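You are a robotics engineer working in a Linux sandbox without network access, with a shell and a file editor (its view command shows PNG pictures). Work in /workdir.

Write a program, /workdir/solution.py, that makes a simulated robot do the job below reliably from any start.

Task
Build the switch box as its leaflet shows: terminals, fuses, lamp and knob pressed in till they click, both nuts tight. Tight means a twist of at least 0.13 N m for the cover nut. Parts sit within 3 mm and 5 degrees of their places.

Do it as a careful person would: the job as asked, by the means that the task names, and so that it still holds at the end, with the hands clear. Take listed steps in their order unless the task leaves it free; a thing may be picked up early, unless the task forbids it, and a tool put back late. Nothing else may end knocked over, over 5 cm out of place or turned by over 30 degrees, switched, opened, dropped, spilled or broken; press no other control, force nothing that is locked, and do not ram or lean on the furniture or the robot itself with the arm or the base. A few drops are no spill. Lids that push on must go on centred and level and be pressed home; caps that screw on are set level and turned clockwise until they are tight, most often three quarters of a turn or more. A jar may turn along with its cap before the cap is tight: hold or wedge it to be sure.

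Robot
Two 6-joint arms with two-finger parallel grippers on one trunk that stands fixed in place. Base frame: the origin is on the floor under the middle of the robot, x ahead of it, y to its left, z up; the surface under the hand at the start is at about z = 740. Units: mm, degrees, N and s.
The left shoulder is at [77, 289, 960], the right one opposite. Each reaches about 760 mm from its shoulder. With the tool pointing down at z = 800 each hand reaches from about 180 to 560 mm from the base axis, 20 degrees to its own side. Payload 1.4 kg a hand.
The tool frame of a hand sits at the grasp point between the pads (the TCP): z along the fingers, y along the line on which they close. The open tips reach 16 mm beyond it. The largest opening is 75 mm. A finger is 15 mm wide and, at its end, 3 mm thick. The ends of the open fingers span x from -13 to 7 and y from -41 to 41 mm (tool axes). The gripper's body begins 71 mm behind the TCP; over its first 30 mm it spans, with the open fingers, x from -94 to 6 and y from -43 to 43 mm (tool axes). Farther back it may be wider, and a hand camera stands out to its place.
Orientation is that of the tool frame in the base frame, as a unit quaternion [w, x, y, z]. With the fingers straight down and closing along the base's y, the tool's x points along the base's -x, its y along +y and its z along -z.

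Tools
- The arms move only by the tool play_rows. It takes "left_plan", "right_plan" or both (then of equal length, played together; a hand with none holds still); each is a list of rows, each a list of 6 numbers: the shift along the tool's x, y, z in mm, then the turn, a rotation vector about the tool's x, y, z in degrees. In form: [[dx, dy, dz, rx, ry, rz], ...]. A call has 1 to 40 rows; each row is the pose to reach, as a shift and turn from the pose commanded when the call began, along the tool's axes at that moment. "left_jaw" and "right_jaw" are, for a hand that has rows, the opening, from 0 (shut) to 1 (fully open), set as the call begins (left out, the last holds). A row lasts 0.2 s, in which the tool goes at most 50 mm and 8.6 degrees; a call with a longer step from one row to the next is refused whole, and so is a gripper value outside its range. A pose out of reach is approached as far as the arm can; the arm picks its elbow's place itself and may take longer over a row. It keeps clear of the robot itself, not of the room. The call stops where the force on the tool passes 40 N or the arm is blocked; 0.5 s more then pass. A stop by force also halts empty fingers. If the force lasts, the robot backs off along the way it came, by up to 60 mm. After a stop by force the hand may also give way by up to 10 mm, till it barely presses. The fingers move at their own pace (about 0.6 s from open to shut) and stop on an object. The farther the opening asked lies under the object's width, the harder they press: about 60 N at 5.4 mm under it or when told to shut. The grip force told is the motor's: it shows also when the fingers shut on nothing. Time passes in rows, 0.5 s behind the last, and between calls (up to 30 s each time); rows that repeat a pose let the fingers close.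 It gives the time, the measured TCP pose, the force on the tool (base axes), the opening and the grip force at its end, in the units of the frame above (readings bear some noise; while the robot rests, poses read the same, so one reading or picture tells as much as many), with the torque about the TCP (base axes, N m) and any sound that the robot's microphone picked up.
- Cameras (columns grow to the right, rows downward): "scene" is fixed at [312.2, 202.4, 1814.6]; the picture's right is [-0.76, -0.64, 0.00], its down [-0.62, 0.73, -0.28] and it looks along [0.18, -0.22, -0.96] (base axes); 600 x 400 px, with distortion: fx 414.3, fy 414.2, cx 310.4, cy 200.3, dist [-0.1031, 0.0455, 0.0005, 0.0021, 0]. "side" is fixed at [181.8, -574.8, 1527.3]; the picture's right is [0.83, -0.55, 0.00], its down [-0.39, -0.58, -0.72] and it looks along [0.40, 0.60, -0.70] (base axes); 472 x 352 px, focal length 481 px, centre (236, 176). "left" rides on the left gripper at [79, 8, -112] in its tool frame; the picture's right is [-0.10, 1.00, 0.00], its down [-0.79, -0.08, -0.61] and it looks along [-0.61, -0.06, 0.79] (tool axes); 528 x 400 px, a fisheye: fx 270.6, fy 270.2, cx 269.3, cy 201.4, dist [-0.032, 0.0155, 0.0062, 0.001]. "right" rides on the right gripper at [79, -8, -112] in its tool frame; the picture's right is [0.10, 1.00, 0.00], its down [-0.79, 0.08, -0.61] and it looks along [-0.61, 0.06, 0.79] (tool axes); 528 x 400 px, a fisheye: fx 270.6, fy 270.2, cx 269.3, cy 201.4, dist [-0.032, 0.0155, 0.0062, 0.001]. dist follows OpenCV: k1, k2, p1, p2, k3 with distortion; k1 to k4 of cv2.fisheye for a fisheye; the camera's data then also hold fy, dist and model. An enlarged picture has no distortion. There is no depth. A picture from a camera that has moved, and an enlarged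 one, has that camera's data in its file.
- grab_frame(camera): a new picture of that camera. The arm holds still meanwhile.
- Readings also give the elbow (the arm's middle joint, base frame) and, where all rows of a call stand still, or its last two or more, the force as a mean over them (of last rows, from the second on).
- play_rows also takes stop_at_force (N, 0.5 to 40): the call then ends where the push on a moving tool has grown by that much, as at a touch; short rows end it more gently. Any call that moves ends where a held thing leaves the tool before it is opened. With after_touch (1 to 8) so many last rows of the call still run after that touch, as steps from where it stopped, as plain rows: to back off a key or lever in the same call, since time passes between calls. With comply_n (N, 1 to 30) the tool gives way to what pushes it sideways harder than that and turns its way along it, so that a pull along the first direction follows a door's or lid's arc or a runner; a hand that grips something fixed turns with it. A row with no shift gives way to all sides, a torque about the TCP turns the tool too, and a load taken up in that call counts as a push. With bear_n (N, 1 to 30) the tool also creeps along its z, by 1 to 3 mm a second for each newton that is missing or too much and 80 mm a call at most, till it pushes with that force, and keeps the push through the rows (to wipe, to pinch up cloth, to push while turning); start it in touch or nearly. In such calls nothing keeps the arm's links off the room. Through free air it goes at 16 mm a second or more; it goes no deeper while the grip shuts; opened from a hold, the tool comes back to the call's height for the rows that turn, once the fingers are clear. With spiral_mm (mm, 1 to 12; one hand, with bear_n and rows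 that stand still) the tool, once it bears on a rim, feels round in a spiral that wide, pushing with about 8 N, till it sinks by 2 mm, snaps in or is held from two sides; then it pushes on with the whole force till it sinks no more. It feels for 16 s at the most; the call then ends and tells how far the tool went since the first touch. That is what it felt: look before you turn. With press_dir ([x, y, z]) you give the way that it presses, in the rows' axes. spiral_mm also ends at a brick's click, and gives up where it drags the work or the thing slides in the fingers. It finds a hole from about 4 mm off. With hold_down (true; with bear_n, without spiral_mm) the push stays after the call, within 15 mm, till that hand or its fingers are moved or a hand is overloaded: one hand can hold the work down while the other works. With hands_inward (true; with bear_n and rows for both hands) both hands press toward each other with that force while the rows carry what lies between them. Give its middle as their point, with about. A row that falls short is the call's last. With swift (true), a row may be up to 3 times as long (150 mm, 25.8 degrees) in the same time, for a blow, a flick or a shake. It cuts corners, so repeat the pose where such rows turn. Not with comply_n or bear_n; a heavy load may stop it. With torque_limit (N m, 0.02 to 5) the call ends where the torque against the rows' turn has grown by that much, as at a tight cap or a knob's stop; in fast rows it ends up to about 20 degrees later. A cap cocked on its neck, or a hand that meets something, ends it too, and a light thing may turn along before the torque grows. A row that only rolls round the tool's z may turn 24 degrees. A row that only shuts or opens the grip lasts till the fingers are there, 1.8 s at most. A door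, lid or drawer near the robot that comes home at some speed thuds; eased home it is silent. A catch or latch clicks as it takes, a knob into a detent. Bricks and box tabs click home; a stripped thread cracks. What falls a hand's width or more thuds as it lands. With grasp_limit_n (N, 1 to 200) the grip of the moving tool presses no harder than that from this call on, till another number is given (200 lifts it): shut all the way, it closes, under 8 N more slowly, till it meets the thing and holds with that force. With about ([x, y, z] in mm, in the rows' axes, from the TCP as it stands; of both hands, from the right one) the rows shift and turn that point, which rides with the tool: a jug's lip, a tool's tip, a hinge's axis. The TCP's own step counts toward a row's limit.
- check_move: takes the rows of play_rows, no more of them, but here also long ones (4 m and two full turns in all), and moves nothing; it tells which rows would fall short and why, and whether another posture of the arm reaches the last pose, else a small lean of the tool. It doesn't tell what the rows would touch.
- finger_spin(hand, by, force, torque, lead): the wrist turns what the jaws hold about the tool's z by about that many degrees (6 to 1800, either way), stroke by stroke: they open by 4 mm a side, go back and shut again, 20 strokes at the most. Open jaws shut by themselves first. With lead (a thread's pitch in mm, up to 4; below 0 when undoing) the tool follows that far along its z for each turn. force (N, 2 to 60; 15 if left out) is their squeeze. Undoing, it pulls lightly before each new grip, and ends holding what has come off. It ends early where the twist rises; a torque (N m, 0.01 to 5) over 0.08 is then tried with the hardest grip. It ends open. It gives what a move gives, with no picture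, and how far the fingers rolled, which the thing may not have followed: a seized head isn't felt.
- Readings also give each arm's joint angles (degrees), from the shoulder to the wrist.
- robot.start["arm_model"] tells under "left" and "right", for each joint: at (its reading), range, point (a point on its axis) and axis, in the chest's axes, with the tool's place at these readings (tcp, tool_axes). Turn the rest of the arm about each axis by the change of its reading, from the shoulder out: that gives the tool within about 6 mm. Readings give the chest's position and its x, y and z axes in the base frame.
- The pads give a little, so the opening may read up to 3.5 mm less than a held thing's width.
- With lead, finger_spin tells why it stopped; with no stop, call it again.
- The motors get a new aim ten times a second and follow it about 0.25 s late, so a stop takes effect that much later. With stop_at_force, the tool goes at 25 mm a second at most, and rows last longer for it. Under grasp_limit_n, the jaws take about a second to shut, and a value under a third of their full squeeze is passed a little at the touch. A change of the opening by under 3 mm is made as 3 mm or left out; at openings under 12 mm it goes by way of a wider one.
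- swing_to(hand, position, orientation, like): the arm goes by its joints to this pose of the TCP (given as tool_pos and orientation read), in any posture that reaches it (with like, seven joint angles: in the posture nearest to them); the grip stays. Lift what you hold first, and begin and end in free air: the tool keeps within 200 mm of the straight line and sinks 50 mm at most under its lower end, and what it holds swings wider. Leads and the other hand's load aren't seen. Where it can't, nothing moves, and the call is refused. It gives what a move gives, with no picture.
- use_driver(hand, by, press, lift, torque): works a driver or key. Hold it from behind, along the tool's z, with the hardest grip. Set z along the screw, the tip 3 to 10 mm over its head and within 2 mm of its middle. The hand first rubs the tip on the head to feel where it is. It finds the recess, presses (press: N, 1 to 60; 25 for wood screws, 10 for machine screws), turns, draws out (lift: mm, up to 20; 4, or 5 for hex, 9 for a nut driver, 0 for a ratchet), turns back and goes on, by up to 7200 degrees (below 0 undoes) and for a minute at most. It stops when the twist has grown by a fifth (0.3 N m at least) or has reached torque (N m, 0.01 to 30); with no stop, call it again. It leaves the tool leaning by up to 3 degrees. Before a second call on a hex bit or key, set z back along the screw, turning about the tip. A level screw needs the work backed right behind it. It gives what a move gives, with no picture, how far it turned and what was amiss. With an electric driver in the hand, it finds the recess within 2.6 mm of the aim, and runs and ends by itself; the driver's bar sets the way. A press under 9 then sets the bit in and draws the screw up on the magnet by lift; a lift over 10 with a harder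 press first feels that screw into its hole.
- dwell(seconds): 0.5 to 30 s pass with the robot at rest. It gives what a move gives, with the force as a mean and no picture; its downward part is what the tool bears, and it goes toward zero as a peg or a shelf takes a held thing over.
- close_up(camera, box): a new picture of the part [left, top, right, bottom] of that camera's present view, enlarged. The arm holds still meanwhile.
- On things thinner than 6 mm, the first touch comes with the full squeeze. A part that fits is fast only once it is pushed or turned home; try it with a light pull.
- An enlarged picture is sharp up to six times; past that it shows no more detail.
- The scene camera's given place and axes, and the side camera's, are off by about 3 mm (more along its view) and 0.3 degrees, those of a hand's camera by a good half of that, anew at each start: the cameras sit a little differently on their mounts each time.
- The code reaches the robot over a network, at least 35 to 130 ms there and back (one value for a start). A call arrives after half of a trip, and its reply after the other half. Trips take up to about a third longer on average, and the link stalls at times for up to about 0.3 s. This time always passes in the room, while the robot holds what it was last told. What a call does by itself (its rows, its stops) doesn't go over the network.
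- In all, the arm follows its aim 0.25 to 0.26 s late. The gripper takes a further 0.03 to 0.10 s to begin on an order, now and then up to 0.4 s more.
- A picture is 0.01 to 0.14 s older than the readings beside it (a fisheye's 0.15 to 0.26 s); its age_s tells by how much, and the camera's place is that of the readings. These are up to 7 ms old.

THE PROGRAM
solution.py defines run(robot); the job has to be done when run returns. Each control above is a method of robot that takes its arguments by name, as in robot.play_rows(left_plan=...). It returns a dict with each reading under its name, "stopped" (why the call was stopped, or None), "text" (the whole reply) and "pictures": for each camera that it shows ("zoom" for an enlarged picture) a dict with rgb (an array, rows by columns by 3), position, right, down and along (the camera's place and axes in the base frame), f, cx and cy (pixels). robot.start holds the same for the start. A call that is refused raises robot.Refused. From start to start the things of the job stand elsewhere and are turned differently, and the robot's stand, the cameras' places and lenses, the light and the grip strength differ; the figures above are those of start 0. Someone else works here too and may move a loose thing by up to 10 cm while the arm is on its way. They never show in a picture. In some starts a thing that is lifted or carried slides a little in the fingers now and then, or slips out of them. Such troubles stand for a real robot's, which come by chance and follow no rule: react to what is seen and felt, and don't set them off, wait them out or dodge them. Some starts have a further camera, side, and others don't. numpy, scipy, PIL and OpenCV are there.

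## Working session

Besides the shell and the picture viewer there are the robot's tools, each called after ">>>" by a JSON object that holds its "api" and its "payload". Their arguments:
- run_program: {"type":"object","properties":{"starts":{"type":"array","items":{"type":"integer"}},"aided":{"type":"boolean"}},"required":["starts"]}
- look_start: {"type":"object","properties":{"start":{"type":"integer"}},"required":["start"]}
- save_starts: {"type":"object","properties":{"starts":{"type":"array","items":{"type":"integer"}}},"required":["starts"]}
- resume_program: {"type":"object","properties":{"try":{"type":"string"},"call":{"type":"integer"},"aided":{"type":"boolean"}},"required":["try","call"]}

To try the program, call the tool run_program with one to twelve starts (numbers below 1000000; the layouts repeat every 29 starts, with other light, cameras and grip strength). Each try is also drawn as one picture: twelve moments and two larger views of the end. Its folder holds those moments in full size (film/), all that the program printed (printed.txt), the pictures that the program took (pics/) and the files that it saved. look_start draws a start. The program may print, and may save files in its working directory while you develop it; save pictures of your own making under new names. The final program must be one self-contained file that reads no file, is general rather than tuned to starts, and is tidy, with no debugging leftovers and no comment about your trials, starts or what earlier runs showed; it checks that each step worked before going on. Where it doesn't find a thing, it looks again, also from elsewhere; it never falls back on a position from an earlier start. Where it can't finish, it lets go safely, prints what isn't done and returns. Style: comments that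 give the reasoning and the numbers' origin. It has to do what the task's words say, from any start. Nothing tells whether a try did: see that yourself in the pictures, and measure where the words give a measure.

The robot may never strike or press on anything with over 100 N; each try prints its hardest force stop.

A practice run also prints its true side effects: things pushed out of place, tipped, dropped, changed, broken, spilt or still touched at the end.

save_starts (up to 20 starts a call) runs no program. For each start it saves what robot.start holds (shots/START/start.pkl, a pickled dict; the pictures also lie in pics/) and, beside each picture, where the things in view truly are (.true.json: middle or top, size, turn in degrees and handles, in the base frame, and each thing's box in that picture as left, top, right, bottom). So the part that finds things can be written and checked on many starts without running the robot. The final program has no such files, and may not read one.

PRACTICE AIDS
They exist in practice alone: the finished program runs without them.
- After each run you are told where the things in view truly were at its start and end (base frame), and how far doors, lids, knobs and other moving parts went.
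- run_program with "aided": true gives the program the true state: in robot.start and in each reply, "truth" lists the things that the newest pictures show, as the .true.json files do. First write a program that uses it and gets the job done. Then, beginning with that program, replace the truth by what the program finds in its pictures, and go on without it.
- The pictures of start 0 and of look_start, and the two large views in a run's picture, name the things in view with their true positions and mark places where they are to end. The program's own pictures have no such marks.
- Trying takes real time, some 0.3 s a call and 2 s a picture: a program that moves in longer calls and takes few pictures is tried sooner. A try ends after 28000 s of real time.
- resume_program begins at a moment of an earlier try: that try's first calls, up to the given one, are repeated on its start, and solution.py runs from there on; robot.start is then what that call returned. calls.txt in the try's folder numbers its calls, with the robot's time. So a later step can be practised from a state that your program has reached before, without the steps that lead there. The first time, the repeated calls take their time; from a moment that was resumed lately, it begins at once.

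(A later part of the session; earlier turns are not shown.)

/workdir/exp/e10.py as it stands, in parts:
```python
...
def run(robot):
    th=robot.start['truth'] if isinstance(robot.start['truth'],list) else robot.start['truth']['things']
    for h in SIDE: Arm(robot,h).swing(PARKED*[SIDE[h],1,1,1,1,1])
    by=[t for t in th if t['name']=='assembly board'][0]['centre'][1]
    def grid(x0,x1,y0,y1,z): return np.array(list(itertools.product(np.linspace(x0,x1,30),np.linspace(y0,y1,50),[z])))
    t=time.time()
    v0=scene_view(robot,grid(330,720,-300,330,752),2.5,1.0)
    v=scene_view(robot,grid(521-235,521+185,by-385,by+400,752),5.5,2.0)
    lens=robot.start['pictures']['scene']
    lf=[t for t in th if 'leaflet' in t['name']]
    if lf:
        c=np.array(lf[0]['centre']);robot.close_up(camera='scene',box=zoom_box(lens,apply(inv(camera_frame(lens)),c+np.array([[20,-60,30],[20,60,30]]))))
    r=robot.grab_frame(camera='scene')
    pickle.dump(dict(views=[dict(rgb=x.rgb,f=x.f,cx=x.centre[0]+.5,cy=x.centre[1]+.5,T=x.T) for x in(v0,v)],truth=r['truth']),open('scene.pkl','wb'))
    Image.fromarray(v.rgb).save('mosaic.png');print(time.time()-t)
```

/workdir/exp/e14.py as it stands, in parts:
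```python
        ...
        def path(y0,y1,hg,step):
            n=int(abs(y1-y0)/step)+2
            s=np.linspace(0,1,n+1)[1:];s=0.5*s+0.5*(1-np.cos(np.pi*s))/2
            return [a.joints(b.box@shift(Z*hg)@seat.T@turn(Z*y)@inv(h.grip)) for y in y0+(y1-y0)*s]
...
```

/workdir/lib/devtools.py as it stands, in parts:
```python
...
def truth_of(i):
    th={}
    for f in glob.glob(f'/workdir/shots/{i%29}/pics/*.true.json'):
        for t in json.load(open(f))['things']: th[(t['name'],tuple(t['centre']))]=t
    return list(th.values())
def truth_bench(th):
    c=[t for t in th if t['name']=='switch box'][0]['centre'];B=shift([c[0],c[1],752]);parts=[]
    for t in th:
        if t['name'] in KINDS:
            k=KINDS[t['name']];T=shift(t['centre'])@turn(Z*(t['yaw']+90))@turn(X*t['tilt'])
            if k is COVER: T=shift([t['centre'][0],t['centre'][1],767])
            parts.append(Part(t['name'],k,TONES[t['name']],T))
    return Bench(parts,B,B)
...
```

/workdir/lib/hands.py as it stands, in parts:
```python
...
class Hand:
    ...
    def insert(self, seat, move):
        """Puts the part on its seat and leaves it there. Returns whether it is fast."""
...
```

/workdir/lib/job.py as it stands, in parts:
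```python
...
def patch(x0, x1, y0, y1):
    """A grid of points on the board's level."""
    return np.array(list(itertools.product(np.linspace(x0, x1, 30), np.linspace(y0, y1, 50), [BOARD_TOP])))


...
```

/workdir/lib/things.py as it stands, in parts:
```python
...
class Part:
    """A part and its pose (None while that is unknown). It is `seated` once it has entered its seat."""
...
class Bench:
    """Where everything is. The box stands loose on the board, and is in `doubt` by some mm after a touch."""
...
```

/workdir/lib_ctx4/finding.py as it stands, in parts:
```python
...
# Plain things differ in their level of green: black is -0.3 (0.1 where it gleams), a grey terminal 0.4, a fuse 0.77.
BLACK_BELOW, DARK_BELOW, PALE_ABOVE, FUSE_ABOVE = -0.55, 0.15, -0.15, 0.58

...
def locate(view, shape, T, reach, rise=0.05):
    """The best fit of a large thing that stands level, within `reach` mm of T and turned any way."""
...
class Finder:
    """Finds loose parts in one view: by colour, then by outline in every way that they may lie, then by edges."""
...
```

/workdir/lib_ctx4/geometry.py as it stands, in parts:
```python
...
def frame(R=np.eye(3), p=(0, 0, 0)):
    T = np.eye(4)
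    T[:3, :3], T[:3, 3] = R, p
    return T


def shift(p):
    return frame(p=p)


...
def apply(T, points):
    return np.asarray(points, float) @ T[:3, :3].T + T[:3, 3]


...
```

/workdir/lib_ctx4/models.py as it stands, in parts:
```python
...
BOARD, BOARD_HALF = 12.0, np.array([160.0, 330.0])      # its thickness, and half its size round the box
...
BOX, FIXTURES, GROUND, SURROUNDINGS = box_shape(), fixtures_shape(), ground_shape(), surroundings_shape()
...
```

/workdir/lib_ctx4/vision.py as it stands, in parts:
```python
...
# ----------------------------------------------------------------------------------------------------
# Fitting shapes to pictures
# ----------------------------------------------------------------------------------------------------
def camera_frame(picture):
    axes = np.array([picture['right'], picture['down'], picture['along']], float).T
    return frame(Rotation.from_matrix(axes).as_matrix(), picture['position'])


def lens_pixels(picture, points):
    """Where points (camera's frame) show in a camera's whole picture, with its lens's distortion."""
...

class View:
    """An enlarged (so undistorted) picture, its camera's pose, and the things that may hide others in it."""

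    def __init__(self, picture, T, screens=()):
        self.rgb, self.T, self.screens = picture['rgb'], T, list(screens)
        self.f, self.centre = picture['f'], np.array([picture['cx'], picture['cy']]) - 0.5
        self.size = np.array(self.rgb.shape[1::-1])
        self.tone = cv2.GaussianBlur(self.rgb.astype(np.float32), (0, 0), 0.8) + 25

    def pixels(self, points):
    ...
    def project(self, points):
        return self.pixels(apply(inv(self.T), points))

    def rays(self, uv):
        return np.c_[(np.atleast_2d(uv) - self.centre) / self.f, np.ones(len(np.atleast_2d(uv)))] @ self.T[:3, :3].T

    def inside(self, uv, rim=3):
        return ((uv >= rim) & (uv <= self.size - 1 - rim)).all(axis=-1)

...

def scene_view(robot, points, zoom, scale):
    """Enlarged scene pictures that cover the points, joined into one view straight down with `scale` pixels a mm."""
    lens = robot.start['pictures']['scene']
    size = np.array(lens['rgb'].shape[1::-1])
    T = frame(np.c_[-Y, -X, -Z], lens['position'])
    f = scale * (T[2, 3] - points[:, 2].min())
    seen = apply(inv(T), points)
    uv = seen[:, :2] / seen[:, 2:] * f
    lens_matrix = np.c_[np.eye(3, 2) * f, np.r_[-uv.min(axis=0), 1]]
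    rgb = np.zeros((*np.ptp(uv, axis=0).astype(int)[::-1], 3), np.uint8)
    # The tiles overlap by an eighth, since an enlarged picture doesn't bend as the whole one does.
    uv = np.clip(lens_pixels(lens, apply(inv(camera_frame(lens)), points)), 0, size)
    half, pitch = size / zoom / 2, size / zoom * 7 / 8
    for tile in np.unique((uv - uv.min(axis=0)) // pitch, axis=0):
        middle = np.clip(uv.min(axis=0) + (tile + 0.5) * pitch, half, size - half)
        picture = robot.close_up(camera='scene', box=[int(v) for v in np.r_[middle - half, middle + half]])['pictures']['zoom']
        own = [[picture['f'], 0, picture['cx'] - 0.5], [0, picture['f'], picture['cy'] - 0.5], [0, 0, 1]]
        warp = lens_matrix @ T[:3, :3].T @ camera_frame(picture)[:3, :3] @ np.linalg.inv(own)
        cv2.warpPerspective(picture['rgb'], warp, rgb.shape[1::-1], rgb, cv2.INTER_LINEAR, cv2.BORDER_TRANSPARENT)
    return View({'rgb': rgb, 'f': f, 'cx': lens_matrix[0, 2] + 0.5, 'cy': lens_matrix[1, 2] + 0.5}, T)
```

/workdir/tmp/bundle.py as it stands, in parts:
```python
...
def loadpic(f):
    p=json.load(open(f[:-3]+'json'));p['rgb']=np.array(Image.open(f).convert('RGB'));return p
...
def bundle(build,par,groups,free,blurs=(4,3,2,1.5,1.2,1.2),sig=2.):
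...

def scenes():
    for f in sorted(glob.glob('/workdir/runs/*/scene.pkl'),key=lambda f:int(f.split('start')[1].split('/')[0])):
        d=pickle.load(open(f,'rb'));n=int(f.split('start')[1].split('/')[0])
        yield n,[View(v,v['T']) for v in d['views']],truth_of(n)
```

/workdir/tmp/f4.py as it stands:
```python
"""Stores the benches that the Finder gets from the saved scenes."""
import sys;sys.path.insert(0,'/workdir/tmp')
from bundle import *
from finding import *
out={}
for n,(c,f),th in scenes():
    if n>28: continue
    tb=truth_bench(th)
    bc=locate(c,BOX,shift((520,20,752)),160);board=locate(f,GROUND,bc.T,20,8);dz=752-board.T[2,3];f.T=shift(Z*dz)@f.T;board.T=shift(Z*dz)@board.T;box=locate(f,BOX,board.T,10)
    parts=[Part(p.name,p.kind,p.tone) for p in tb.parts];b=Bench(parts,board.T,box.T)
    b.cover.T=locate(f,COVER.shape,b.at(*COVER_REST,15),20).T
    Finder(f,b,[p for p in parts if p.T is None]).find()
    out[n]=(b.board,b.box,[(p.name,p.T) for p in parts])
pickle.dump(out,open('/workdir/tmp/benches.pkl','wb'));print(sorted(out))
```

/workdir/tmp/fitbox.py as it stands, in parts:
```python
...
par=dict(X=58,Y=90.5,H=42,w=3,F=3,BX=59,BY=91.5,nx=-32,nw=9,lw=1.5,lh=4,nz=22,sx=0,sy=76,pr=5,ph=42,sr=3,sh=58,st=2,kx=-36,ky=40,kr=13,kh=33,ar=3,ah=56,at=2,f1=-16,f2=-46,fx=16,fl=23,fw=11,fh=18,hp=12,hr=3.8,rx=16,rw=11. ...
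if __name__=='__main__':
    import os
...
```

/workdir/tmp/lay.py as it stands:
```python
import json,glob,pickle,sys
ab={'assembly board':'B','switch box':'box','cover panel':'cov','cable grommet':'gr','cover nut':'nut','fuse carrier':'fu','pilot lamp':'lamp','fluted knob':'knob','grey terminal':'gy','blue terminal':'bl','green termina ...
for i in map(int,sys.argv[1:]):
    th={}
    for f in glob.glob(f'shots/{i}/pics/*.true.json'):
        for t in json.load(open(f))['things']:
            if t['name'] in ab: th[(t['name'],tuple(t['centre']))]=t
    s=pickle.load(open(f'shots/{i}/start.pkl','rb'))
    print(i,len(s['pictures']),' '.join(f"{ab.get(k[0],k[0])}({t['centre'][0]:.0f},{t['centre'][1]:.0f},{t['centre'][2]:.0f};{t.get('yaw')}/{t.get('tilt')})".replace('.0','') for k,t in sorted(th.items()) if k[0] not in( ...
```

View /workdir/tmp/m.png

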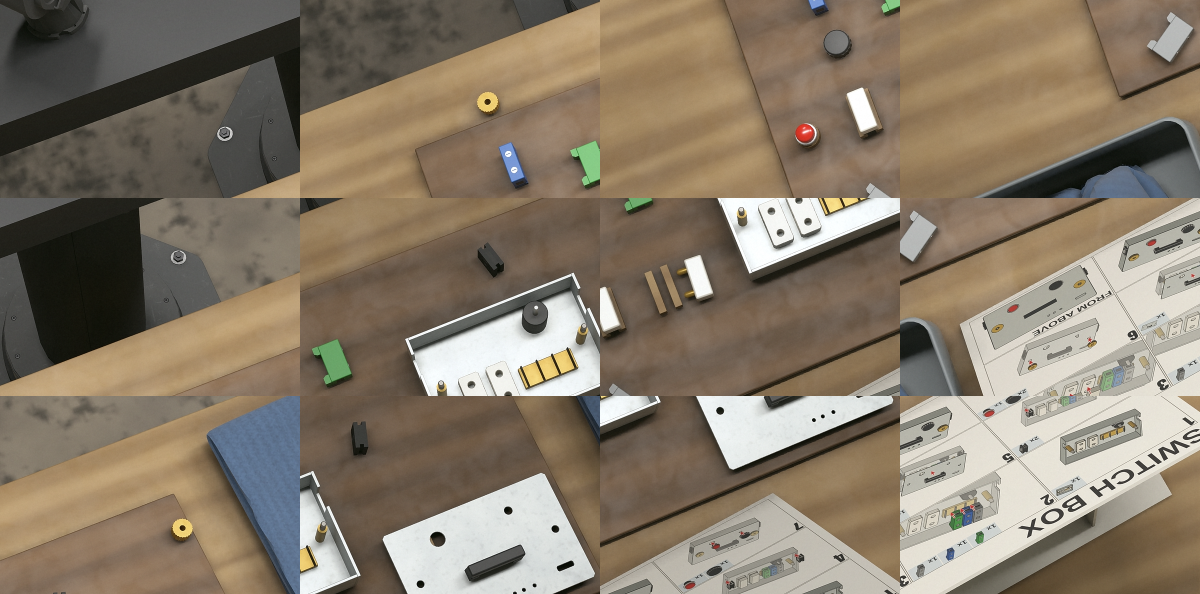

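```bash
cd /workdir; cat > tmp/g1.py <<'E'
import sys;sys.path.insert(0,'/workdir/tmp')
from bundle import *
run=sys.argv[1]
lens=loadpic(f'/workdir/runs/{run}/pics/000_scene.png')
print({k:v for k,v in lens.items() if k!='rgb'})
for f in sorted(glob.glob(f'/workdir/runs/{run}/pics/0[01]*_zoom.png')):
    p=loadpic(f);v=View(p,camera_frame(p))
    uv=(np.array(list(np.ndindex(40,26)))+.5)/[40,26]*v.size
    w=lens_pixels(lens,v.rays(uv)@camera_frame(lens)[:3,:3]*1000)
    a=cv2.remap(cv2.blur(p['rgb'],(15,15)),uv[None].astype(np.float32),None,1)[0].astype(float);b=cv2.remap(cv2.blur(lens['rgb'],(3,3)),w[None].astype(np.float32),None,1)[0].astype(float)
    r=(a+1)/(b+1);g=b[:,1]
    print(f[-12:],np.median(r,axis=0),[np.median(r[(g>lo)&(g<hi),1]).round(2).item() if ((g>lo)&(g<hi)).sum()>10 else None for lo,hi in((20,60),(60,90),(90,130),(130,180),(180,240))])
E
python3 tmp/g1.py 026_start5; python3 tmp/g1.py 018_start3
```

```text
{'position': [814.6, -184.4, 2078.6], 'right': [0.3826, 0.9239, 0.0], 'down': [0.8826, -0.3655, -0.2958], 'along': [-0.2733, 0.1132, -0.9552], 'f': 496.2, 'cx': 310.4, 'cy': 200.3, 'fy': 496.1, 'dist': [-0.1031, 0.0455, 0.0005, 0.0021, 0], 'model': 'radial', 'age_s': 0.067}
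003_zoom.png [0.87 0.87 0.86] [0.88, 0.86, 0.85, 0.87, 0.82]
004_zoom.png [1.01 1.01 1.01] [1.05, 1.01, 1.02, 1.02, 0.99]
005_zoom.png [0.94 0.94 0.94] [None, 1.0, 0.94, 0.94, 0.9]
006_zoom.png [1.02 1.02 1.02] [1.08, 1.01, 1.02, 1.02, 0.99]
007_zoom.png [0.96 0.96 0.95] [1.0, 0.97, 0.99, 0.54, 0.26]
008_zoom.png [1.18 1.18 1.19] [2.53, 1.1, 1.22, 1.1, None]
009_zoom.png [1.04 1.04 1.04] [None, 1.15, 1.06, 1.01, None]
010_zoom.png [1.01 1.01 1.01] [1.04, 1.01, 1.02, 1.01, None]
011_zoom.png [1.04 1.03 1.03] [0.96, 0.99, 1.05, 1.13, None]
012_zoom.png [0.89 0.89 0.88] [None, 0.87, 0.87, 0.91, 0.78]
013_zoom.png [0.83 0.83 0.82] [None, 0.63, 0.82, 0.83, 0.86]
014_zoom.png [1.01 1.01 1.01] [0.95, 1.01, 1.02, 1.01, 1.0]
015_zoom.png [1.01 1.01 1.01] [None, 0.95, 1.0, 1.04, None]
016_zoom.png [0.78 0.77 0.76] [None, 0.7, 0.76, 0.77, 0.8]
017_zoom.png [0.84 0.83 0.82] [None, 0.6, 0.81, 0.83, 0.85]
018_zoom.png [1.01 1.01 1.01] [None, 1.01, 1.02, 1.01, 1.0]
{'position': [556.8, 126.1, 1773.1], 'right': [-0.8464, 0.5326, 0.0], 'down': [0.5214, 0.8286, -0.2039], 'along': [-0.1086, -0.1725, -0.979], 'f': 415.6, 'cx': 310.4, 'cy': 200.3, 'fy': 415.5, 'dist': [-0.1031, 0.0455, 0.0005, 0.0021, 0], 'model': 'radial', 'age_s': 0.082}
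003_zoom.png [1.04 1.04 1.04] [1.46, 1.09, 1.03, 0.99, 0.99]
004_zoom.png [1.01 1.01 1.01] [None, 1.05, 1.02, 1.01, 1.0]
005_zoom.png [1.01 1.02 1.01] [3.14, 1.06, 1.02, 1.01, 1.0]
006_zoom.png [0.97 0.97 0.96] [1.0, 1.02, 0.98, 0.51, 0.35]
007_zoom.png [1.   0.99 1.  ] [1.09, 0.97, 1.0, 0.99, None]
008_zoom.png [1. 1. 1.] [2.24, 1.1, 0.99, 1.06, None]
009_zoom.png [1.03 1.03 1.03] [0.95, 1.05, 1.02, 1.07, 1.03]
010_zoom.png [1.01 1.01 1.01] [None, 1.03, 1.01, 1.0, 1.0]
011_zoom.png [1.01 1.01 1.01] [None, 1.02, 1.01, 1.01, 1.01]
012_zoom.png [1.16 1.16 1.13] [1.93, 1.21, 1.12, None, None]
013_zoom.png [1.15 1.15 1.16] [1.29, 1.16, 1.15, 1.09, None]
014_zoom.png [0.84 0.84 0.83] [None, 0.84, 0.83, 0.81, 0.86]
015_zoom.png [0.99 0.99 0.99] [None, 0.99, 0.99, 0.97, 1.0]
016_zoom.png [1.02 1.02 1.01] [None, 1.03, 1.02, 1.01, 1.01]
017_zoom.png [1.02 1.02 1.02] [None, 1.02, 1.02, 1.02, 1.01]
018_zoom.png [0.94 0.94 0.89] [1.3, 0.97, 0.92, 0.55, 0.41]
019_zoom.png [1.06 1.06 1.07] [0.91, 1.0, 1.11, 1.1, None]
```

```bash
cd /workdir; cp -r lib lib_ctx5; python3 - <<'E'
import re
s=open('lib/vision.py').read()
a=s.index('def scene_view')
s=s[:a]+'''def scene_view(robot, points, zoom, scale):
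    """Enlarged scene pictures that cover the points, joined into one view straight down with `scale` pixels a mm."""
    lens = robot.grab_frame(camera='scene')['pictures']['scene']
    size, axes = np.array(lens['rgb'].shape[1::-1]), camera_frame(lens)[:3, :3]
    T = frame(np.c_[-Y, -X, -Z], lens['position'])
    f = scale * (T[2, 3] - points[:, 2].min())
    seen = apply(inv(T), points)
    uv = seen[:, :2] / seen[:, 2:] * f
    lens_matrix = np.c_[np.eye(3, 2) * f, np.r_[-uv.min(axis=0), 1]]
    rgb = np.zeros((*np.ptp(uv, axis=0).astype(int)[::-1], 3), np.uint8)
    # The tiles overlap by an eighth, since an enlarged picture doesn't bend as the whole one does.
    uv = np.clip(lens_pixels(lens, apply(inv(camera_frame(lens)), points)), 0, size)
    half, pitch = size / zoom / 2, size / zoom * 7 / 8
    for tile in np.unique((uv - uv.min(axis=0)) // pitch, axis=0):
        middle = np.clip(uv.min(axis=0) + (tile + 0.5) * pitch, half, size - half)
        picture = robot.close_up(camera='scene', box=[int(v) for v in np.r_[middle - half, middle + half]])['pictures']['zoom']
        view = View(picture, camera_frame(picture))
        # Each picture has its own exposure; that of the whole one is taken for all.
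        some = view.grid(30)
        whole = sample(lens['rgb'], lens_pixels(lens, view.rays(some) @ axes * 1000))
        gain = np.median((whole + 1) / (sample(view.rgb, some) + 1))
        warp = lens_matrix @ T[:3, :3].T @ view.T[:3, :3] @ np.linalg.inv(np.c_[np.eye(3, 2) * view.f, np.r_[view.centre, 1]])
        cv2.warpPerspective(cv2.convertScaleAbs(view.rgb, alpha=gain), warp, rgb.shape[1::-1], rgb,
                            cv2.INTER_LINEAR, cv2.BORDER_TRANSPARENT)
    return View({'rgb': rgb, 'f': f, 'cx': lens_matrix[0, 2] + 0.5, 'cy': lens_matrix[1, 2] + 0.5}, T)
'''
s=s.replace('''class View:
''','''def sample(image, uv):
    return cv2.remap(image, np.float32(uv[None]), None, cv2.INTER_LINEAR, borderMode=cv2.BORDER_REPLICATE)[0].astype(float)


class View:
''')
s=s.replace('''    def inside(self, uv, rim=3):''','''    def grid(self, n):
        """Pixels that are spread evenly over the picture, n by n."""
        return (np.array(list(np.ndindex(n, n))) + 0.5) / n * self.size

    def inside(self, uv, rim=3):''')
open('lib/vision.py','w').write(s)
E
cat > tmp/rebuild.py <<'E'
"""Rebuilds the stored scenes from the raw tiles with the present scene_view."""
import sys;sys.path.insert(0,'/workdir/tmp')
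from bundle import *
import job
class Replay:
    def __init__(s,run,first=0):
        s.z=[f for f in sorted(glob.glob(f'{run}/pics/*_zoom.png'))][first:];s.ref=loadpic(sorted(glob.glob(f'{run}/pics/*_scene.png'))[-1]);s.start={'pictures':{'scene':s.ref}}
    def grab_frame(s,camera): return {'pictures':{'scene':s.ref}}
    def close_up(s,camera,box): return {'pictures':{'zoom':loadpic(s.z.pop(0))}}
def grid(x0,x1,y0,y1,z): return np.array(list(itertools.product(np.linspace(x0,x1,30),np.linspace(y0,y1,50),[z])))
def store(n,vs): pickle.dump([dict(rgb=x.rgb,f=x.f,cx=x.centre[0]+.5,cy=x.centre[1]+.5,T=x.T) for x in vs],open(f'/workdir/tmp/scenes/{n}.pkl','wb'))
if __name__=='__main__':
    import os;os.makedirs('/workdir/tmp/scenes',exist_ok=True)
    for f in glob.glob('/workdir/runs/*/scene.pkl'):
        run=f[:-10];n=int(run.split('start')[1]);th=truth_of(n);r=Replay(run)
        by=[t for t in th if t['name']=='assembly board'][0]['centre'][1]
        store(n,[scene_view(r,grid(330,720,-300,330,752),2.5,1.0),scene_view(r,grid(521-235,521+185,by-385,by+400,752),5.5,2.0)])
    r=Replay('/workdir/runs/026_start5');c=scene_view(r,job.patch(330,720,-300,330),2.5,1.0)
    x,y=job.locate(c,BOX,shift((520,20,752)),160).T[:2,3];dx,dy=BOARD_HALF+75
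    store(5,[c,scene_view(r,job.patch(x-dx,x+dx-30,y-dy,y+dy),5.5,2.0)])
E
python3 tmp/rebuild.py; python3 - <<'E'
s=open('/workdir/tmp/bundle.py').read()
a=s.index('def scenes')
s=s[:a]+'''def scenes():
    for n in sorted(int(f.split('/')[-1][:-4]) for f in glob.glob('/workdir/tmp/scenes/*.pkl')):
        yield n,[View(v,v['T']) for v in pickle.load(open(f'/workdir/tmp/scenes/{n}.pkl','rb'))],truth_of(n)
'''
open('/workdir/tmp/bundle.py','w').write(s)
E
cd tmp; cat > g2.py <<'E'
import sys;sys.path.insert(0,'/workdir/tmp')
from bundle import *
from finding import *
from collections import defaultdict
D=defaultdict(list)
for n,(c,f),th in scenes():
    tb=truth_bench(th)
    bc=locate(c,BOX,shift((520,20,752)),160);board=locate(f,GROUND,bc.T,20,8);dz=752-board.T[2,3];f.T=shift(Z*dz)@f.T;board.T=shift(Z*dz)@board.T
    b=Bench([Part(p.name,p.kind,p.tone) for p in tb.parts],board.T,board.T);F=Finder(f,b,b.parts);off=board.T@inv(tb.box)
    for t in th:
        if t['name'] in('fluted knob','cable grommet','grey terminal','fuse carrier'):
            p=apply(off,[*t['centre'][:2],t['foot_top_z'][1]]);u,v=f.project(p).astype(int)
            D[t['name']].append(np.median(F.level[v-5:v+6,u-5:u+6]))
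    u,v=f.project(apply(board.T,[-30,0,4])).astype(int);D['boxfloor'].append(np.median(F.level[v-5:v+6,u-5:u+6]))
for k,v in D.items(): print(k,np.sort(v))
E
python3 g2.py
```

```text
cable grommet [-0.49 -0.46 -0.44 -0.44 -0.41 -0.41 -0.4  -0.39 -0.38 -0.38 -0.37 -0.37 -0.36 -0.35 -0.34 -0.33 -0.33 -0.33 -0.33 -0.33 -0.32 -0.32 -0.31 -0.31 -0.31 -0.3  -0.3  -0.3  -0.3  -0.3  -0.3  -0.29 -0.29
 -0.29 -0.28 -0.28 -0.28 -0.28 -0.28 -0.27 -0.27 -0.27 -0.26 -0.26 -0.26 -0.26 -0.26 -0.25 -0.25 -0.25 -0.25 -0.24 -0.24 -0.24 -0.24 -0.24 -0.24 -0.24 -0.24 -0.24 -0.22 -0.22 -0.22 -0.21]
grey terminal [0.27 0.33 0.38 0.38 0.4  0.41 0.41 0.41 0.41 0.42 0.42 0.43 0.43 0.43 0.44 0.44 0.44 0.44 0.44 0.45 0.45 0.45 0.45 0.45 0.45 0.45 0.46 0.46 0.46 0.47 0.47 0.51]
fuse carrier [0.61 0.61 0.65 0.65 0.71 0.74 0.76 0.76 0.76 0.77 0.77 0.78 0.78 0.78 0.78 0.79 0.79 0.79 0.79 0.79 0.79 0.8  0.8  0.8  0.8  0.8  0.8  0.8  0.8  0.8  0.8  0.8  0.8  0.8  0.8  0.8  0.81 0.81 0.81
 0.81 0.81 0.81 0.81 0.82 0.82 0.82 0.82 0.82 0.82 0.82 0.82 0.82 0.83 0.83 0.84 0.84 0.84 0.84 0.84 0.84 0.86 0.87 0.88 0.89]
fluted knob [-0.55 -0.38 -0.34 -0.32 -0.31 -0.29 -0.28 -0.28 -0.26 -0.25 -0.23 -0.21 -0.21 -0.2  -0.19 -0.19 -0.19 -0.19 -0.18 -0.16 -0.16 -0.16 -0.15 -0.13 -0.09 -0.07 -0.07 -0.05 -0.    0.02  0.06  0.09]
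boxfloor [0.55 0.57 0.57 0.59 0.59 0.6  0.61 0.62 0.63 0.63 0.64 0.64 0.65 0.65 0.66 0.67 0.7  0.7  0.7  0.72 0.72 0.72 0.74 0.74 0.75 0.75 0.75 0.76 0.76 0.78 0.83 0.92]
```

```bash
cd /workdir; awk -F'[][ ]' '$2>=263 && $2<=416' runs/026*/trace.txt | grep -v -e cand -e ' found ' -e '  lead' | cut -c1-200 | head -120
```

```text
[263 633s] refit grey terminal 158 0.58 0.75 [538.5   16.94 771.52] [-0.01  0.3   0.92] [-0.79 -0.56  0.59] [ 29.29  30.26 -11.24 -18.35  -2.14  24.97  -9.47 -18.35]  #55
[263 633s] INSPECT grey terminal [-0.01  0.3   0.92 -0.78 -0.57  0.59] 0.58 
[263 633s]    truth [([537.0, 21.0, 771.0], [757.0, 785.0], 90.0, 0), ([521.0, -29.0, 781.0], [752.0, 810.0], -90.0, 0)] 
[263 633s] CKPT 263 fuse carrier t= 500.00 
[263 635s] PLAN fuse carrier ['r w42 d4.0 BD5>BD5 (0.0,0.0)@-129,-172,9', 'r w42 d4.0 BD35>CD55 (0.0,0.7)'] 
[266 645s] refit fuse carrier 162 0.76 8.46 [ 558.55 -176.83  760.41] [-1.28  0.66 -0.59] [-2.    0.16  0.07] [ 45.41  41.67  -0.72  49.5  -28.94  13.69  21.29   3.39]  #56
[267 646s]   settle 0 [ 0.28  0.39 -0.36  0.    0.02  0.  ] 
[268 648s]   settle 0 [-0.11  0.03 -1.44 -0.01  0.1   0.01] 
[269 649s]   settle 1 [-0.95  0.39 -3.44  0.44  0.34 -0.13] 
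[270 650s]   settle 2 [-0.97 -0.21 -3.72  0.32  0.34 -0.11] 
[270 650s] at grasp [-3.6  -0.72 -4.84  0.79  0.85 -0.29] 
[270 650s] TROUBLE fuse carrier the fingers meet something at the fuse carrier 
[288 664s] survey box 0.73 [-0.32  0.14  0.02  0.   -0.   -0.05] 
[288 668s] SURVEY missing ['fluted knob']  #57
[288 669s] PLAN fuse carrier ['r w42 d4.0 CD20>CD20 (0.0,0.0)@-128,-172,9', 'r w42 d4.0 BD35>CD55 (0.0,0.7)'] 
[290 678s] refit fuse carrier 185 0.66 2.10 [ 559.44 -177.59  759.68] [-0.37 -0.1  -1.32] [-0.8   0.04 -0.04] [ 41.79  41.04  40.9   28.5  -15.21  20.51   9.11   8.44]  #58
[291 680s]   settle 0 [-1.01  0.37  0.37 -0.05  0.18 -0.05] 
[292 681s]   settle 1 [-0.22  0.11  0.39 -0.11  0.07 -0.08] 
[293 683s]   settle 0 [-0.32  0.29  0.59 -0.05  0.02 -0.02] 
[293 683s] at grasp [-0.28  0.6   0.76 -0.12  0.04 -0.06] 
[294 685s] shut 41.00 60.40 
[297 701s] grip fuse carrier 41.00 146 0.59 0.43 [-0.94  0.14  0.81 -0.17  1.25 -0.33]  #59
[298 705s]   settle 0 [ 0.18 -0.1   0.32 -0.13 -0.06  0.02] 
[299 708s] laid [ 1.38 -0.4   0.9  -0.28 -0.09  0.02] [-1.3 -1.2  3.9] 
[304 717s] refit fuse carrier 147 0.71 3.44 [ 387.65 -200.9   760.65] [-4.    2.74 -0.34] [ 0.71  0.66 -0.36] [-20.36  38.4   15.68   7.23 -25.39  21.56  -1.55  -6.11]  #60
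[305 719s]   settle 0 [-0.68  0.19  0.28  0.05  0.01 -0.12] 
[306 722s]   settle 0 [ 2.34 -0.42 -5.33 -0.07 -0.   -0.04] 
[307 724s]   settle 1 [ 2.28 -0.36 -5.27 -0.07 -0.   -0.03] 
[308 726s]   settle 2 [ 2.22 -0.33 -5.18 -0.07 -0.01 -0.03] 
[308 726s] at grasp [-0.45 -0.39 -6.74 -0.18 -0.03 -0.07] 
[308 726s] TROUBLE fuse carrier the fingers meet something at the fuse carrier 
[326 743s] survey box 0.73 [ 0.01  0.02  0.02  0.   -0.    0.01] 
[326 747s] SURVEY missing ['fluted knob']  #61
[326 749s] PLAN fuse carrier ['r w42 d4.0 BD0>CD0 (0.0,0.0)@-128,-172,9', 'r w42 d4.0 BD35>CD55 (0.0,0.7)'] 
[328 757s] refit fuse carrier 185 0.71 1.55 [ 390.58 -201.59  759.87] [-1.63  0.73 -1.13] [-0.57 -0.24 -0.4 ] [ 44.94  44.91  44.97  44.83 -10.78  19.44  19.37  19.55]  #62
[329 759s]   settle 0 [-0.95  0.39  0.07  0.01  0.15 -0.12] 
[330 760s]   settle 1 [-0.09 -0.06  0.01 -0.08  0.02 -0.08] 
[331 762s]   settle 0 [-0.5   0.23 -0.45  0.    0.02 -0.06] 
[331 762s] at grasp [-1.26  0.35 -0.58  0.    0.04 -0.16] 
[332 765s] shut 41.00 60.20 
[335 773s] grip fuse carrier 41.00 163 0.62 1.26 [ 0.44  0.01 -1.09  0.17 -4.    0.28]  #63
[336 777s]   settle 0 [-0.21  0.   -0.25  0.12  0.18  0.03] 
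[337 780s] laid [-1.24  0.06 -0.31  0.26  0.26  0.19] [-1.8 -0.1  3.4] 
[342 787s] refit fuse carrier 127 0.83 1.54 [ 390.96 -203.04  760.33] [-0.69  0.6  -0.67] [0.6  0.52 0.12] [ 49.73  49.75  14.76  13.64 -19.27  30.91  30.9   19.49]  #64
[343 789s]   settle 0 [ 0.31 -0.36  0.08  0.01 -0.12 -0.03] 
[344 792s]   settle 0 [ 3.78 -0.49 -5.5  -0.2  -0.19 -0.03] 
[345 794s]   settle 1 [ 3.68 -0.43 -5.47 -0.2  -0.2  -0.01] 
[346 796s]   settle 2 [ 3.56 -0.38 -5.47 -0.19 -0.2   0.02] 
[346 796s] at grasp [ 1.72 -0.44 -7.1  -0.47 -0.49  0.04] 
[346 796s] TROUBLE fuse carrier the fingers meet something at the fuse carrier 
[364 814s] survey box 0.73 [ 0.01  0.    0.02  0.   -0.    0.  ] 
[364 818s] SURVEY missing ['fluted knob']  #65
[364 821s] PLAN fuse carrier ['r w42 d4.0 BD0>CD0 (0.0,0.0)@-128,-172,9', 'r w42 d4.0 BD35>CD55 (0.0,0.7)'] 
[366 829s] refit fuse carrier 185 0.72 1.89 [ 393.85 -204.07  759.49] [-2.01  0.42 -1.51] [-0.51 -0.2  -0.21] [ 43.72  43.93  43.92  43.89 -12.39  18.67  18.61  18.5 ]  #66
[367 831s]   settle 0 [ 0.55  0.23  0.03 -0.   -0.03 -0.01] 
[368 833s]   settle 0 [-0.39  0.07  0.34  0.02  0.01 -0.03] 
[368 833s] at grasp [-0.44  0.17  0.44  0.05  0.01 -0.08] 
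[369 836s] shut 41.00 59.80 
[372 843s] grip fuse carrier 41.00 164 0.62 1.53 [ 0.97  0.04 -1.27  0.36 -3.81  0.21]  #67
[373 848s]   settle 0 [ 0.13 -0.16 -0.25  0.13 -0.    0.03] 
[374 851s] laid [ 0.72 -0.64 -0.11  0.31 -0.16  0.14] [-2.6 -0.6  4.1] 
[379 859s] refit fuse carrier 157 0.65 1.52 [ 389.68 -202.3   760.5 ] [-1.97  1.34 -0.5 ] [ 0.52  0.5  -0.04] [ 11.47  37.16  18.09  20.82 -17.78  20.81  24.73  26.03]  #68
[380 861s]   settle 0 [-0.66  0.16 -0.2   0.04  0.11  0.02] 
[381 864s]   settle 0 [ 1.26 -0.02 -3.9  -0.08  0.09  0.01] 
[382 866s]   settle 1 [ 1.22  0.02 -3.81 -0.08  0.08  0.02] 
[383 868s]   settle 2 [ 1.15 -0.1  -3.82 -0.12  0.06  0.05] 
[383 868s] at grasp [-1.22 -0.02 -4.97 -0.29  0.16  0.13] 
[384 871s] shut 41.00 59.80 
[388 886s] grip fuse carrier 41.00 126 0.87 0.29 [ 0.63 -0.13 -0.45  0.31  1.03 -0.15]  #69
[389 888s] learn right 1 1021 0.80 1.30 [-0.3  -0.45 -0.63  0.07  0.01  0.02]  #70
[389 888s] box [-0.32  0.87  0.   -0.    0.   -0.4 ] 
[391 894s] learn right 1 494 0.63 0.20 [ 0.11  0.19 -0.06  0.02 -0.01  0.01]  #71
[391 894s] box [-0.3   0.92  0.   -0.    0.   -0.39] 
[392 895s] grip fuse carrier 41.00 109 0.51 0.96 [ -2.41   0.05  -0.95   0.29 -31.56   0.24]  #72
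[392 895s]   settle 0 [  1.34 -14.57  -3.76 -25.87   0.49   0.38] 
[393 901s]   settle 1 [17.17 21.55 -2.29 -6.74  3.29  0.45] 
[394 904s]   settle 2 [ 1.02 -6.3  -0.3  -3.51  4.57  0.03] 
[395 906s]   settle 3 [-1.   -1.88  0.   -2.26  3.41  0.61] 
[396 909s]   settle 4 [-1.61  0.15  0.2  -1.54  2.59  0.66] 
[397 912s]   settle 5 [-0.85 -0.36 -0.04 -1.62  2.41  1.05] 
[398 915s]   settle 6 [-0.7  -0.55 -0.17 -1.64  2.31  1.35] 
[399 918s]   settle 7 [-0.78 -0.41 -0.11 -1.62  2.4   1.11] 
[400 919s] learn right 1 876 0.84 0.78 [ 0.24 -0.36  0.31 -0.02  0.01 -0.07]  #73
[400 919s] box [-0.26  0.86  0.   -0.    0.   -0.42] 
[401 921s] grip fuse carrier 41.00 99 0.84 0.67 [ 2.27 -0.01 -0.13 -0.16 31.64  0.04]  #74
[401 921s]   settle 0 [-2.08 19.34  0.87 24.67  1.87  1.67] 
[402 926s]   settle 1 [ 4.88 12.84 -6.59  7.27 -2.02  0.69] 
[403 928s]   settle 2 [ 4.04  7.42  0.48  3.18 -1.42 -0.02] 
[404 931s]   settle 3 [ 1.18  4.93 -1.22  1.33 -0.79 -0.46] 
[405 933s]   settle 4 [-1.16  1.87 -1.21  0.82 -0.49 -0.58] 
[406 936s]   settle 5 [ 0.09  1.1   0.43  0.73 -0.71 -0.92] 
[407 940s] landed [-0.6 -0.  -0. ] [ 1.33 -0.1  -7.7   0.53 -0.85 -1.29] [-4.5  1.   2.8] [15.76 55.92 73.58 29.07 52.38 66.91] 
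[408 943s] press 2 [ 1.17 -1.99 -4.57 -0.98 -0.97 -0.8 ] [ 2.2 -0.5  4.1] [] 
[409 947s] press 8 [ 2.12 -1.55  0.35 -1.12 -0.99 -0.45] [ 2.8 -0.4 11.7] [] 
[410 951s] press 14 [ 3.92 -0.93  2.84 -0.99 -1.41 -0.45] [ 2.1  1.  14.4] [] 
[411 954s] press 20 [ 7.03  1.53  9.32 -0.52 -1.67 -0.28] [ 3.4  0.2 20.3] ['heard: snap'] 
[415 965s] learn right 3 884 0.79 1.48 [-1.5   1.33 -0.5  -0.01 -0.    0.26]  #75
[415 965s] box [-1.57  2.09  0.   -0.    0.   -0.17] 
[416 966s] refit fuse carrier 105 0.85 0.61 [536.08 -47.52 774.17] [-0.31  0.35 -0.83] [ 0.83  0.   -0.05] [47.   47.05 46.9  26.21 18.88 39.26 39.25 18.89]  #76
[416 966s] INSPECT fuse carrier [ 0.31 -0.35 -0.83 -0.83 -0.01 -0.05] 0.85 
[416 966s]    truth [([536.0, -46.0, 774.0], [760.0, 789.0], -90.0, 1), ([520.0, -30.0, 781.0], [752.0, 810.0], -90.0, 0)] 
[416 966s] CKPT 416 fuse carrier t= 742.40 
[416 967s] PLAN fuse carrier ['r w18 d1.5 CD20>CD20 (0.0,0.2)'] 
```

```bash
cd /workdir; grep -e stroke -e tighten -e ' back ' runs/026*/trace.txt | cut -c1-170 | awk 'NR>18'
```

```text
[575 1456s] stroke 10 3.74 [ 0.4  -1.21  2.52 -0.75  0.2   0.02] [ 0.03 -0.01  0.02] [-3.7  0.8  4.5] 20.90 14.50 
[576 1462s] back [ 3.47 -1.37  1.86 -0.01 -0.11 -0.31] [-0.92 -3.4  -1.78] 
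[579 1476s] stroke 11 3.34 [-0.05 -1.38  4.34 -0.82  0.1   0.06] [ 0.04 -0.03  0.06] [-7.   3.   4.1] 21.30 13.90 
[580 1482s] back [-1.22  1.34  0.2   0.1  -0.11 -0.28] [-1.65 -2.6  -1.66] 
[581 1494s] stroke 12 2.94 [ 0.21 -0.99  3.44 -0.68  0.19  0.18] [ 0.06 -0.03  0.04] [-3.4  2.8  3.1] 21.30 13.30 
[582 1500s] back [-2.22  0.47 -1.72  0.13  0.37 -0.35] [-2.98 -2.32 -2.69] 
[583 1512s] stroke 13 2.54 [-0.06  0.66  3.12 -0.62  0.3   0.15] [0.07 0.07 0.03] [-2.6  1.3  4.1] 20.90 12.70 
[584 1519s] back [ 2.55 -1.34  2.23  0.05 -0.18 -0.31] [-1.45 -3.12 -1.35] 
[586 1533s] stroke 14 2.14 [-0.19 -0.37  1.7  -0.52  0.25  0.01] [0.01 0.   0.05] [-6.   2.4  4.8] 20.90 10.90 
[587 1540s] back [-2.29  0.01 -0.33  0.16  0.22 -0.33] [-2.83 -3.11 -1.55] 
[588 1552s] stroke 15 1.74 [-0.03  0.37  2.93 -0.78  0.02  0.21] [ 0.06 -0.01  0.06] [-5.3  1.8  4.4] 21.30 13.50 
[589 1558s] back [ 0.42  0.54  0.62  0.12  0.11 -0.41] [-2.57 -2.79 -1.18] 
[591 1570s] stroke 16 1.34 [-0.26 -3.09  6.61 -1.17  0.02 -0.41] [ 0.01 -0.02  0.12] [-7.2  3.7  2.7] 21.30 15.50 
[592 1577s] back [ 1.73 -1.11  2.27 -0.02 -0.09 -0.3 ] [-1.54 -3.45  0.18] 
[594 1589s] stroke 17 0.94 [-0.5  -9.33  6.49 -2.16 -0.02 -0.15] [ 0.03 -0.02  0.02] [-5.6  3.9  4.4] 20.10 16.20 
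[595 1595s] back [-0.87  1.99  0.27  0.09  0.06 -0.26] [-2.06 -2.26  0.35] 
[596 1606s] stroke 18 0.54 [ 0.37 -0.37  7.69 -0.62 -0.26 -0.56] [-0.02 -0.03  0.16] [-4.6  2.6  3.4] 21.30 13.60 
[597 1613s] back [-0.82 -1.24 -0.46  0.11 -0.03 -0.2 ] [-2.55 -3.01  0.07] 
[598 1624s] stroke 19 0.14 [ 0.76 -3.64  7.24 -1.2  -0.25 -0.63] [ 0.   -0.12  0.18] [-7.4  2.3  2.5] 21.30 15.00 
[599 1629s] back [ 3.   -1.62 -0.23 -0.18 -0.33 -0.37] [-0.75 -3.98 -0.07] 
[602 1635s] tighten 6.00 [0.24 0.17 0.18] [ 3.7 -3.1 10.7] 60.00 [ 1.11  0.    2.65 -0.03  0.09  5.07] [] 
[603 1638s] tighten 12.00 [ 0.13 -0.02  0.19] [ 1.4 -2.2 10. ] 60.20 [ 1.82  0.4   3.13  0.01 -0.22 11.25] [] 
[604 1641s] tighten 18.00 [0.22 0.   0.05] [ 3.3 -3.2 10. ] 59.80 [ 1.6  -0.1   3.45 -0.35 -0.2  18.02] [] 
[605 1644s] tighten 24.00 [0.23 0.07 0.18] [ 4.1 -3.6 10.6] 60.00 [ 1.37 -0.05  3.83  0.09 -0.11 23.53] [] 
[606 1648s] tighten 30.00 [ 0.12 -0.04  0.31] [ 2.  -2.5  9.7] 59.90 [ 1.65 -0.3   4.2   0.38 -0.1  28.74] [] 
[646 1744s] stroke 1 7.80 [ 0.46  0.07  2.18 -0.21 -0.27  0.39] [0.1  0.01 0.  ] [-3.7 -2.7  4.9] 21.30 13.30 
[648 1752s] back [ 1.26 -0.3  -1.74  0.   -0.18 -0.51] [ 0.76 -0.18 -1.05] 
[650 1765s] stroke 2 7.36 [-0.02  1.5   0.18 -0.33 -0.24  0.51] [ 0.04 -0.01  0.07] [-4.8 -2.5  4.9] 20.90 13.50 
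[652 1772s] back [ 1.09 -2.22  0.74  0.08 -0.08 -0.47] [ 1.41 -1.51 -0.6 ] 
[655 1785s] stroke 3 6.91 [ 0.41  1.08  2.44 -0.22 -0.23  0.5 ] [ 0.05 -0.02  0.03] [-4.4 -1.8  4.4] 20.90 12.40 
[657 1790s] back [ 1.14 -0.71 -1.1  -0.01 -0.18 -0.46] [ 2.1  -1.93 -1.26] 
[659 1803s] stroke 4 6.47 [ 0.56  1.27  3.13 -0.24 -0.65  0.29] [ 0.1  -0.1   0.01] [-6.2 -3.4  3. ] 20.50 15.90 
[661 1808s] back [-0.64  0.13  0.15 -0.04 -0.06 -0.4 ] [ 1.71 -1.86 -1.17] 
[663 1821s] stroke 5 6.02 [ 0.9   0.26  2.02 -0.44 -0.51  0.31] [ 0.07 -0.02  0.02] [-3.3 -1.4  4.4] 21.30 13.70 
[665 1826s] back [ 0.23  1.33  0.27  0.19 -0.07 -0.37] [ 1.85 -1.06 -1.01] 
[668 1839s] stroke 6 5.58 [ 0.51 -0.28  1.87 -0.64 -0.58  0.32] [ 0.07 -0.02 -0.01] [-6.5 -2.6  5.5] 21.30 14.50 
[670 1846s] back [ 0.12  0.36 -0.09  0.2  -0.15 -0.4 ] [ 1.92 -0.84 -1.06] 
[672 1860s] stroke 7 5.14 [ 0.39  0.26  1.95 -0.52 -0.85  0.38] [ 0.03 -0.08  0.02] [-5.4 -4.   3.1] 20.50 15.10 
[674 1867s] back [-0.99 -2.12 -1.96 -0.05 -0.09 -0.45] [ 1.33 -2.11 -2.24] 
[677 1880s] stroke 8 4.69 [ 0.29  0.36  1.95 -0.44 -0.3   0.49] [ 0.04 -0.02  0.01] [-6.1 -3.3  3.2] 20.90 12.70 
[679 1888s] back [ 2.57  0.25  2.15  0.21 -0.18 -0.43] [ 2.87 -1.96 -0.95] 
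[684 1903s] stroke 9 4.25 [-0.27  0.74  0.59 -0.34 -0.26  0.42] [0.09 0.   0.  ] [-5.6 -2.9  3.6] 21.30 14.10 
[686 1909s] back [-0.39  0.64  0.04  0.19 -0.16 -0.35] [ 2.63 -1.57 -0.92] 
[688 1924s] stroke 10 3.80 [ 0.79 -0.07  2.71 -0.46 -0.73  0.29] [0.07 0.05 0.03] [-4.6 -2.3  3.8] 20.90 13.70 
[690 1929s] back [-2.9  -2.13  0.7  -0.02  0.11 -0.41] [ 0.89 -2.85 -0.5 ] 
[695 1947s] stroke 11 3.36 [-0.32  0.25  2.86 -0.52 -0.4   0.09] [0.07 0.04 0.01] [-3.1 -1.9  4.1] 20.90 11.50 
[697 1954s] back [ 1.05  1.12 -0.6   0.19 -0.1  -0.33] [ 1.53 -2.18 -0.86] 
[699 1970s] stroke 12 2.91 [ 0.87 -0.33  3.46 -0.58 -0.72  0.13] [ 0.09 -0.11  0.01] [-4.1 -1.7  5. ] 20.90 15.90 
[701 1977s] back [ 0.07 -0.    0.06  0.11 -0.19 -0.36] [ 1.57 -2.18 -0.83] 
[703 1991s] stroke 13 2.47 [ 0.68  0.14  3.07 -0.46 -0.53  0.32] [ 0.03 -0.02 -0.03] [-5.4 -2.6  3.7] 20.90 11.90 
[705 1998s] back [-0.55  0.4   0.33  0.05 -0.09 -0.19] [ 1.24 -1.94 -0.63] 
[707 2011s] stroke 14 2.02 [ 0.37  0.85  4.34 -0.36 -0.55  0.29] [0.05 0.07 0.01] [-2.9 -1.1  4.2] 20.90 12.90 
[709 2018s] back [ 1.17  0.66  0.6   0.16 -0.07 -0.28] [ 1.94 -1.55 -0.27] 
[711 2033s] stroke 15 1.58 [ 3.09 -1.1   7.94 -0.42 -1.04 -0.15] [ 0.12 -0.1   0.05] [-7.3 -3.7  2. ] 21.30 14.80 
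[713 2041s] back [-0.82  0.25 -1.13  0.16 -0.06 -0.05] [ 1.44 -1.4  -0.95] 
[716 2055s] stroke 16 1.14 [ 4.43 -4.4   7.47 -1.06 -1.44 -0.16] [ 0.12 -0.1   0.09] [-7.5 -2.7  2.7] 21.30 14.60 
[718 2064s] back [ 1.9   0.44 -0.53  0.32 -0.25 -0.33] [ 2.59 -1.14 -1.27] 
[720 2080s] stroke 17 0.69 [ 2.17 -0.28  6.64 -0.62 -0.68 -0.07] [0.08 0.02 0.01] [-4.2 -1.3  2.6] 21.30 15.20 
[722 2089s] back [-0.18  0.45 -0.85  0.19 -0.17 -0.21] [ 2.48 -0.87 -1.78] 
[724 2104s] stroke 18 0.25 [ 2.97 -1.93  6.55 -0.84 -0.97 -0.08] [ 0.08 -0.02  0.11] [-5.3 -2.7  2.3] 21.30 16.30 
[726 2113s] back [ 0.48 -0.67  0.61  0.19 -0.22 -0.25] [ 2.76 -1.27 -1.41] 
[728 2119s] tighten 6.00 [-0.05  0.17  0.18] [5.2 2.4 9.3] 60.30 [ 1.13  0.07  2.42 -0.07 -0.15  4.8 ] [] 
[729 2122s] tighten 12.00 [-0.04 -0.02  0.18] [3.2 0.9 8.9] 60.20 [ 1.14  0.45  2.55  0.09 -0.28 10.84] [] 
[730 2128s] tighten 18.00 [-0.05  0.08  0.27] [4.6 1.9 9.5] 60.20 [ 1.15  0.44  2.7  -0.01 -0.11 16.59] [] 
[731 2131s] tighten 24.00 [-0.02  0.31  0.16] [ 5.5  2.1 10.4] 60.00 [ 1.23  0.62  2.99  0.05 -0.19 23.36] [] 
[732 2135s] tighten 30.00 [-0.06  0.09  0.18] [5.3 3.3 8.8] 60.00 [ 1.06  0.2   3.26 -0.1  -0.21 29.37] [] 
[733 2140s] tighten 36.00 [-0.06  0.06  0.23] [3.2 2.3 8.2] 60.00 [ 0.9  -0.37  3.56 -0.41 -0.19 34.61] [] 
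[734 2144s] tighten 42.00 [0.18 0.1  0.4 ] [4.5 0.7 7. ] 60.30 [-0.25  1.29  3.13  0.02 -0.12 40.07] [] 
```

```bash
cd /workdir; sed -i 's/^BLACK_BELOW, DARK_BELOW, PALE_ABOVE, FUSE_ABOVE = -0.55, 0.15,/BLACK_BELOW, DARK_BELOW, PALE_ABOVE, FUSE_ABOVE = -0.55, 0.22,/' lib/finding.py; cd tmp; (time python3 f3.py) > f3.out 2>&1 & python3 f4.py; wait; cat f3.out; python3 lay.py 7 9 13 16 27 | cut -c1-400
```

```text
[0, 1, 2, 3, 4, 5, 7, 8, 9, 10, 11, 12, 13, 14, 15, 16, 17, 18, 19, 20, 21, 22, 23, 24, 25, 26, 27, 28]

real	3m31.761s
user	3m22.635s
sys	0m2.187sTraceback (most recent call last):
  File "/workdir/tmp/lay.py", line 8, in <module>
    s=pickle.load(open(f'shots/{i}/start.pkl','rb'))
                  ~~~~^^^^^^^^^^^^^^^^^^^^^^^^^^^^^
FileNotFoundError: [Errno 2] No such file or directory: 'shots/7/start.pkl'
```

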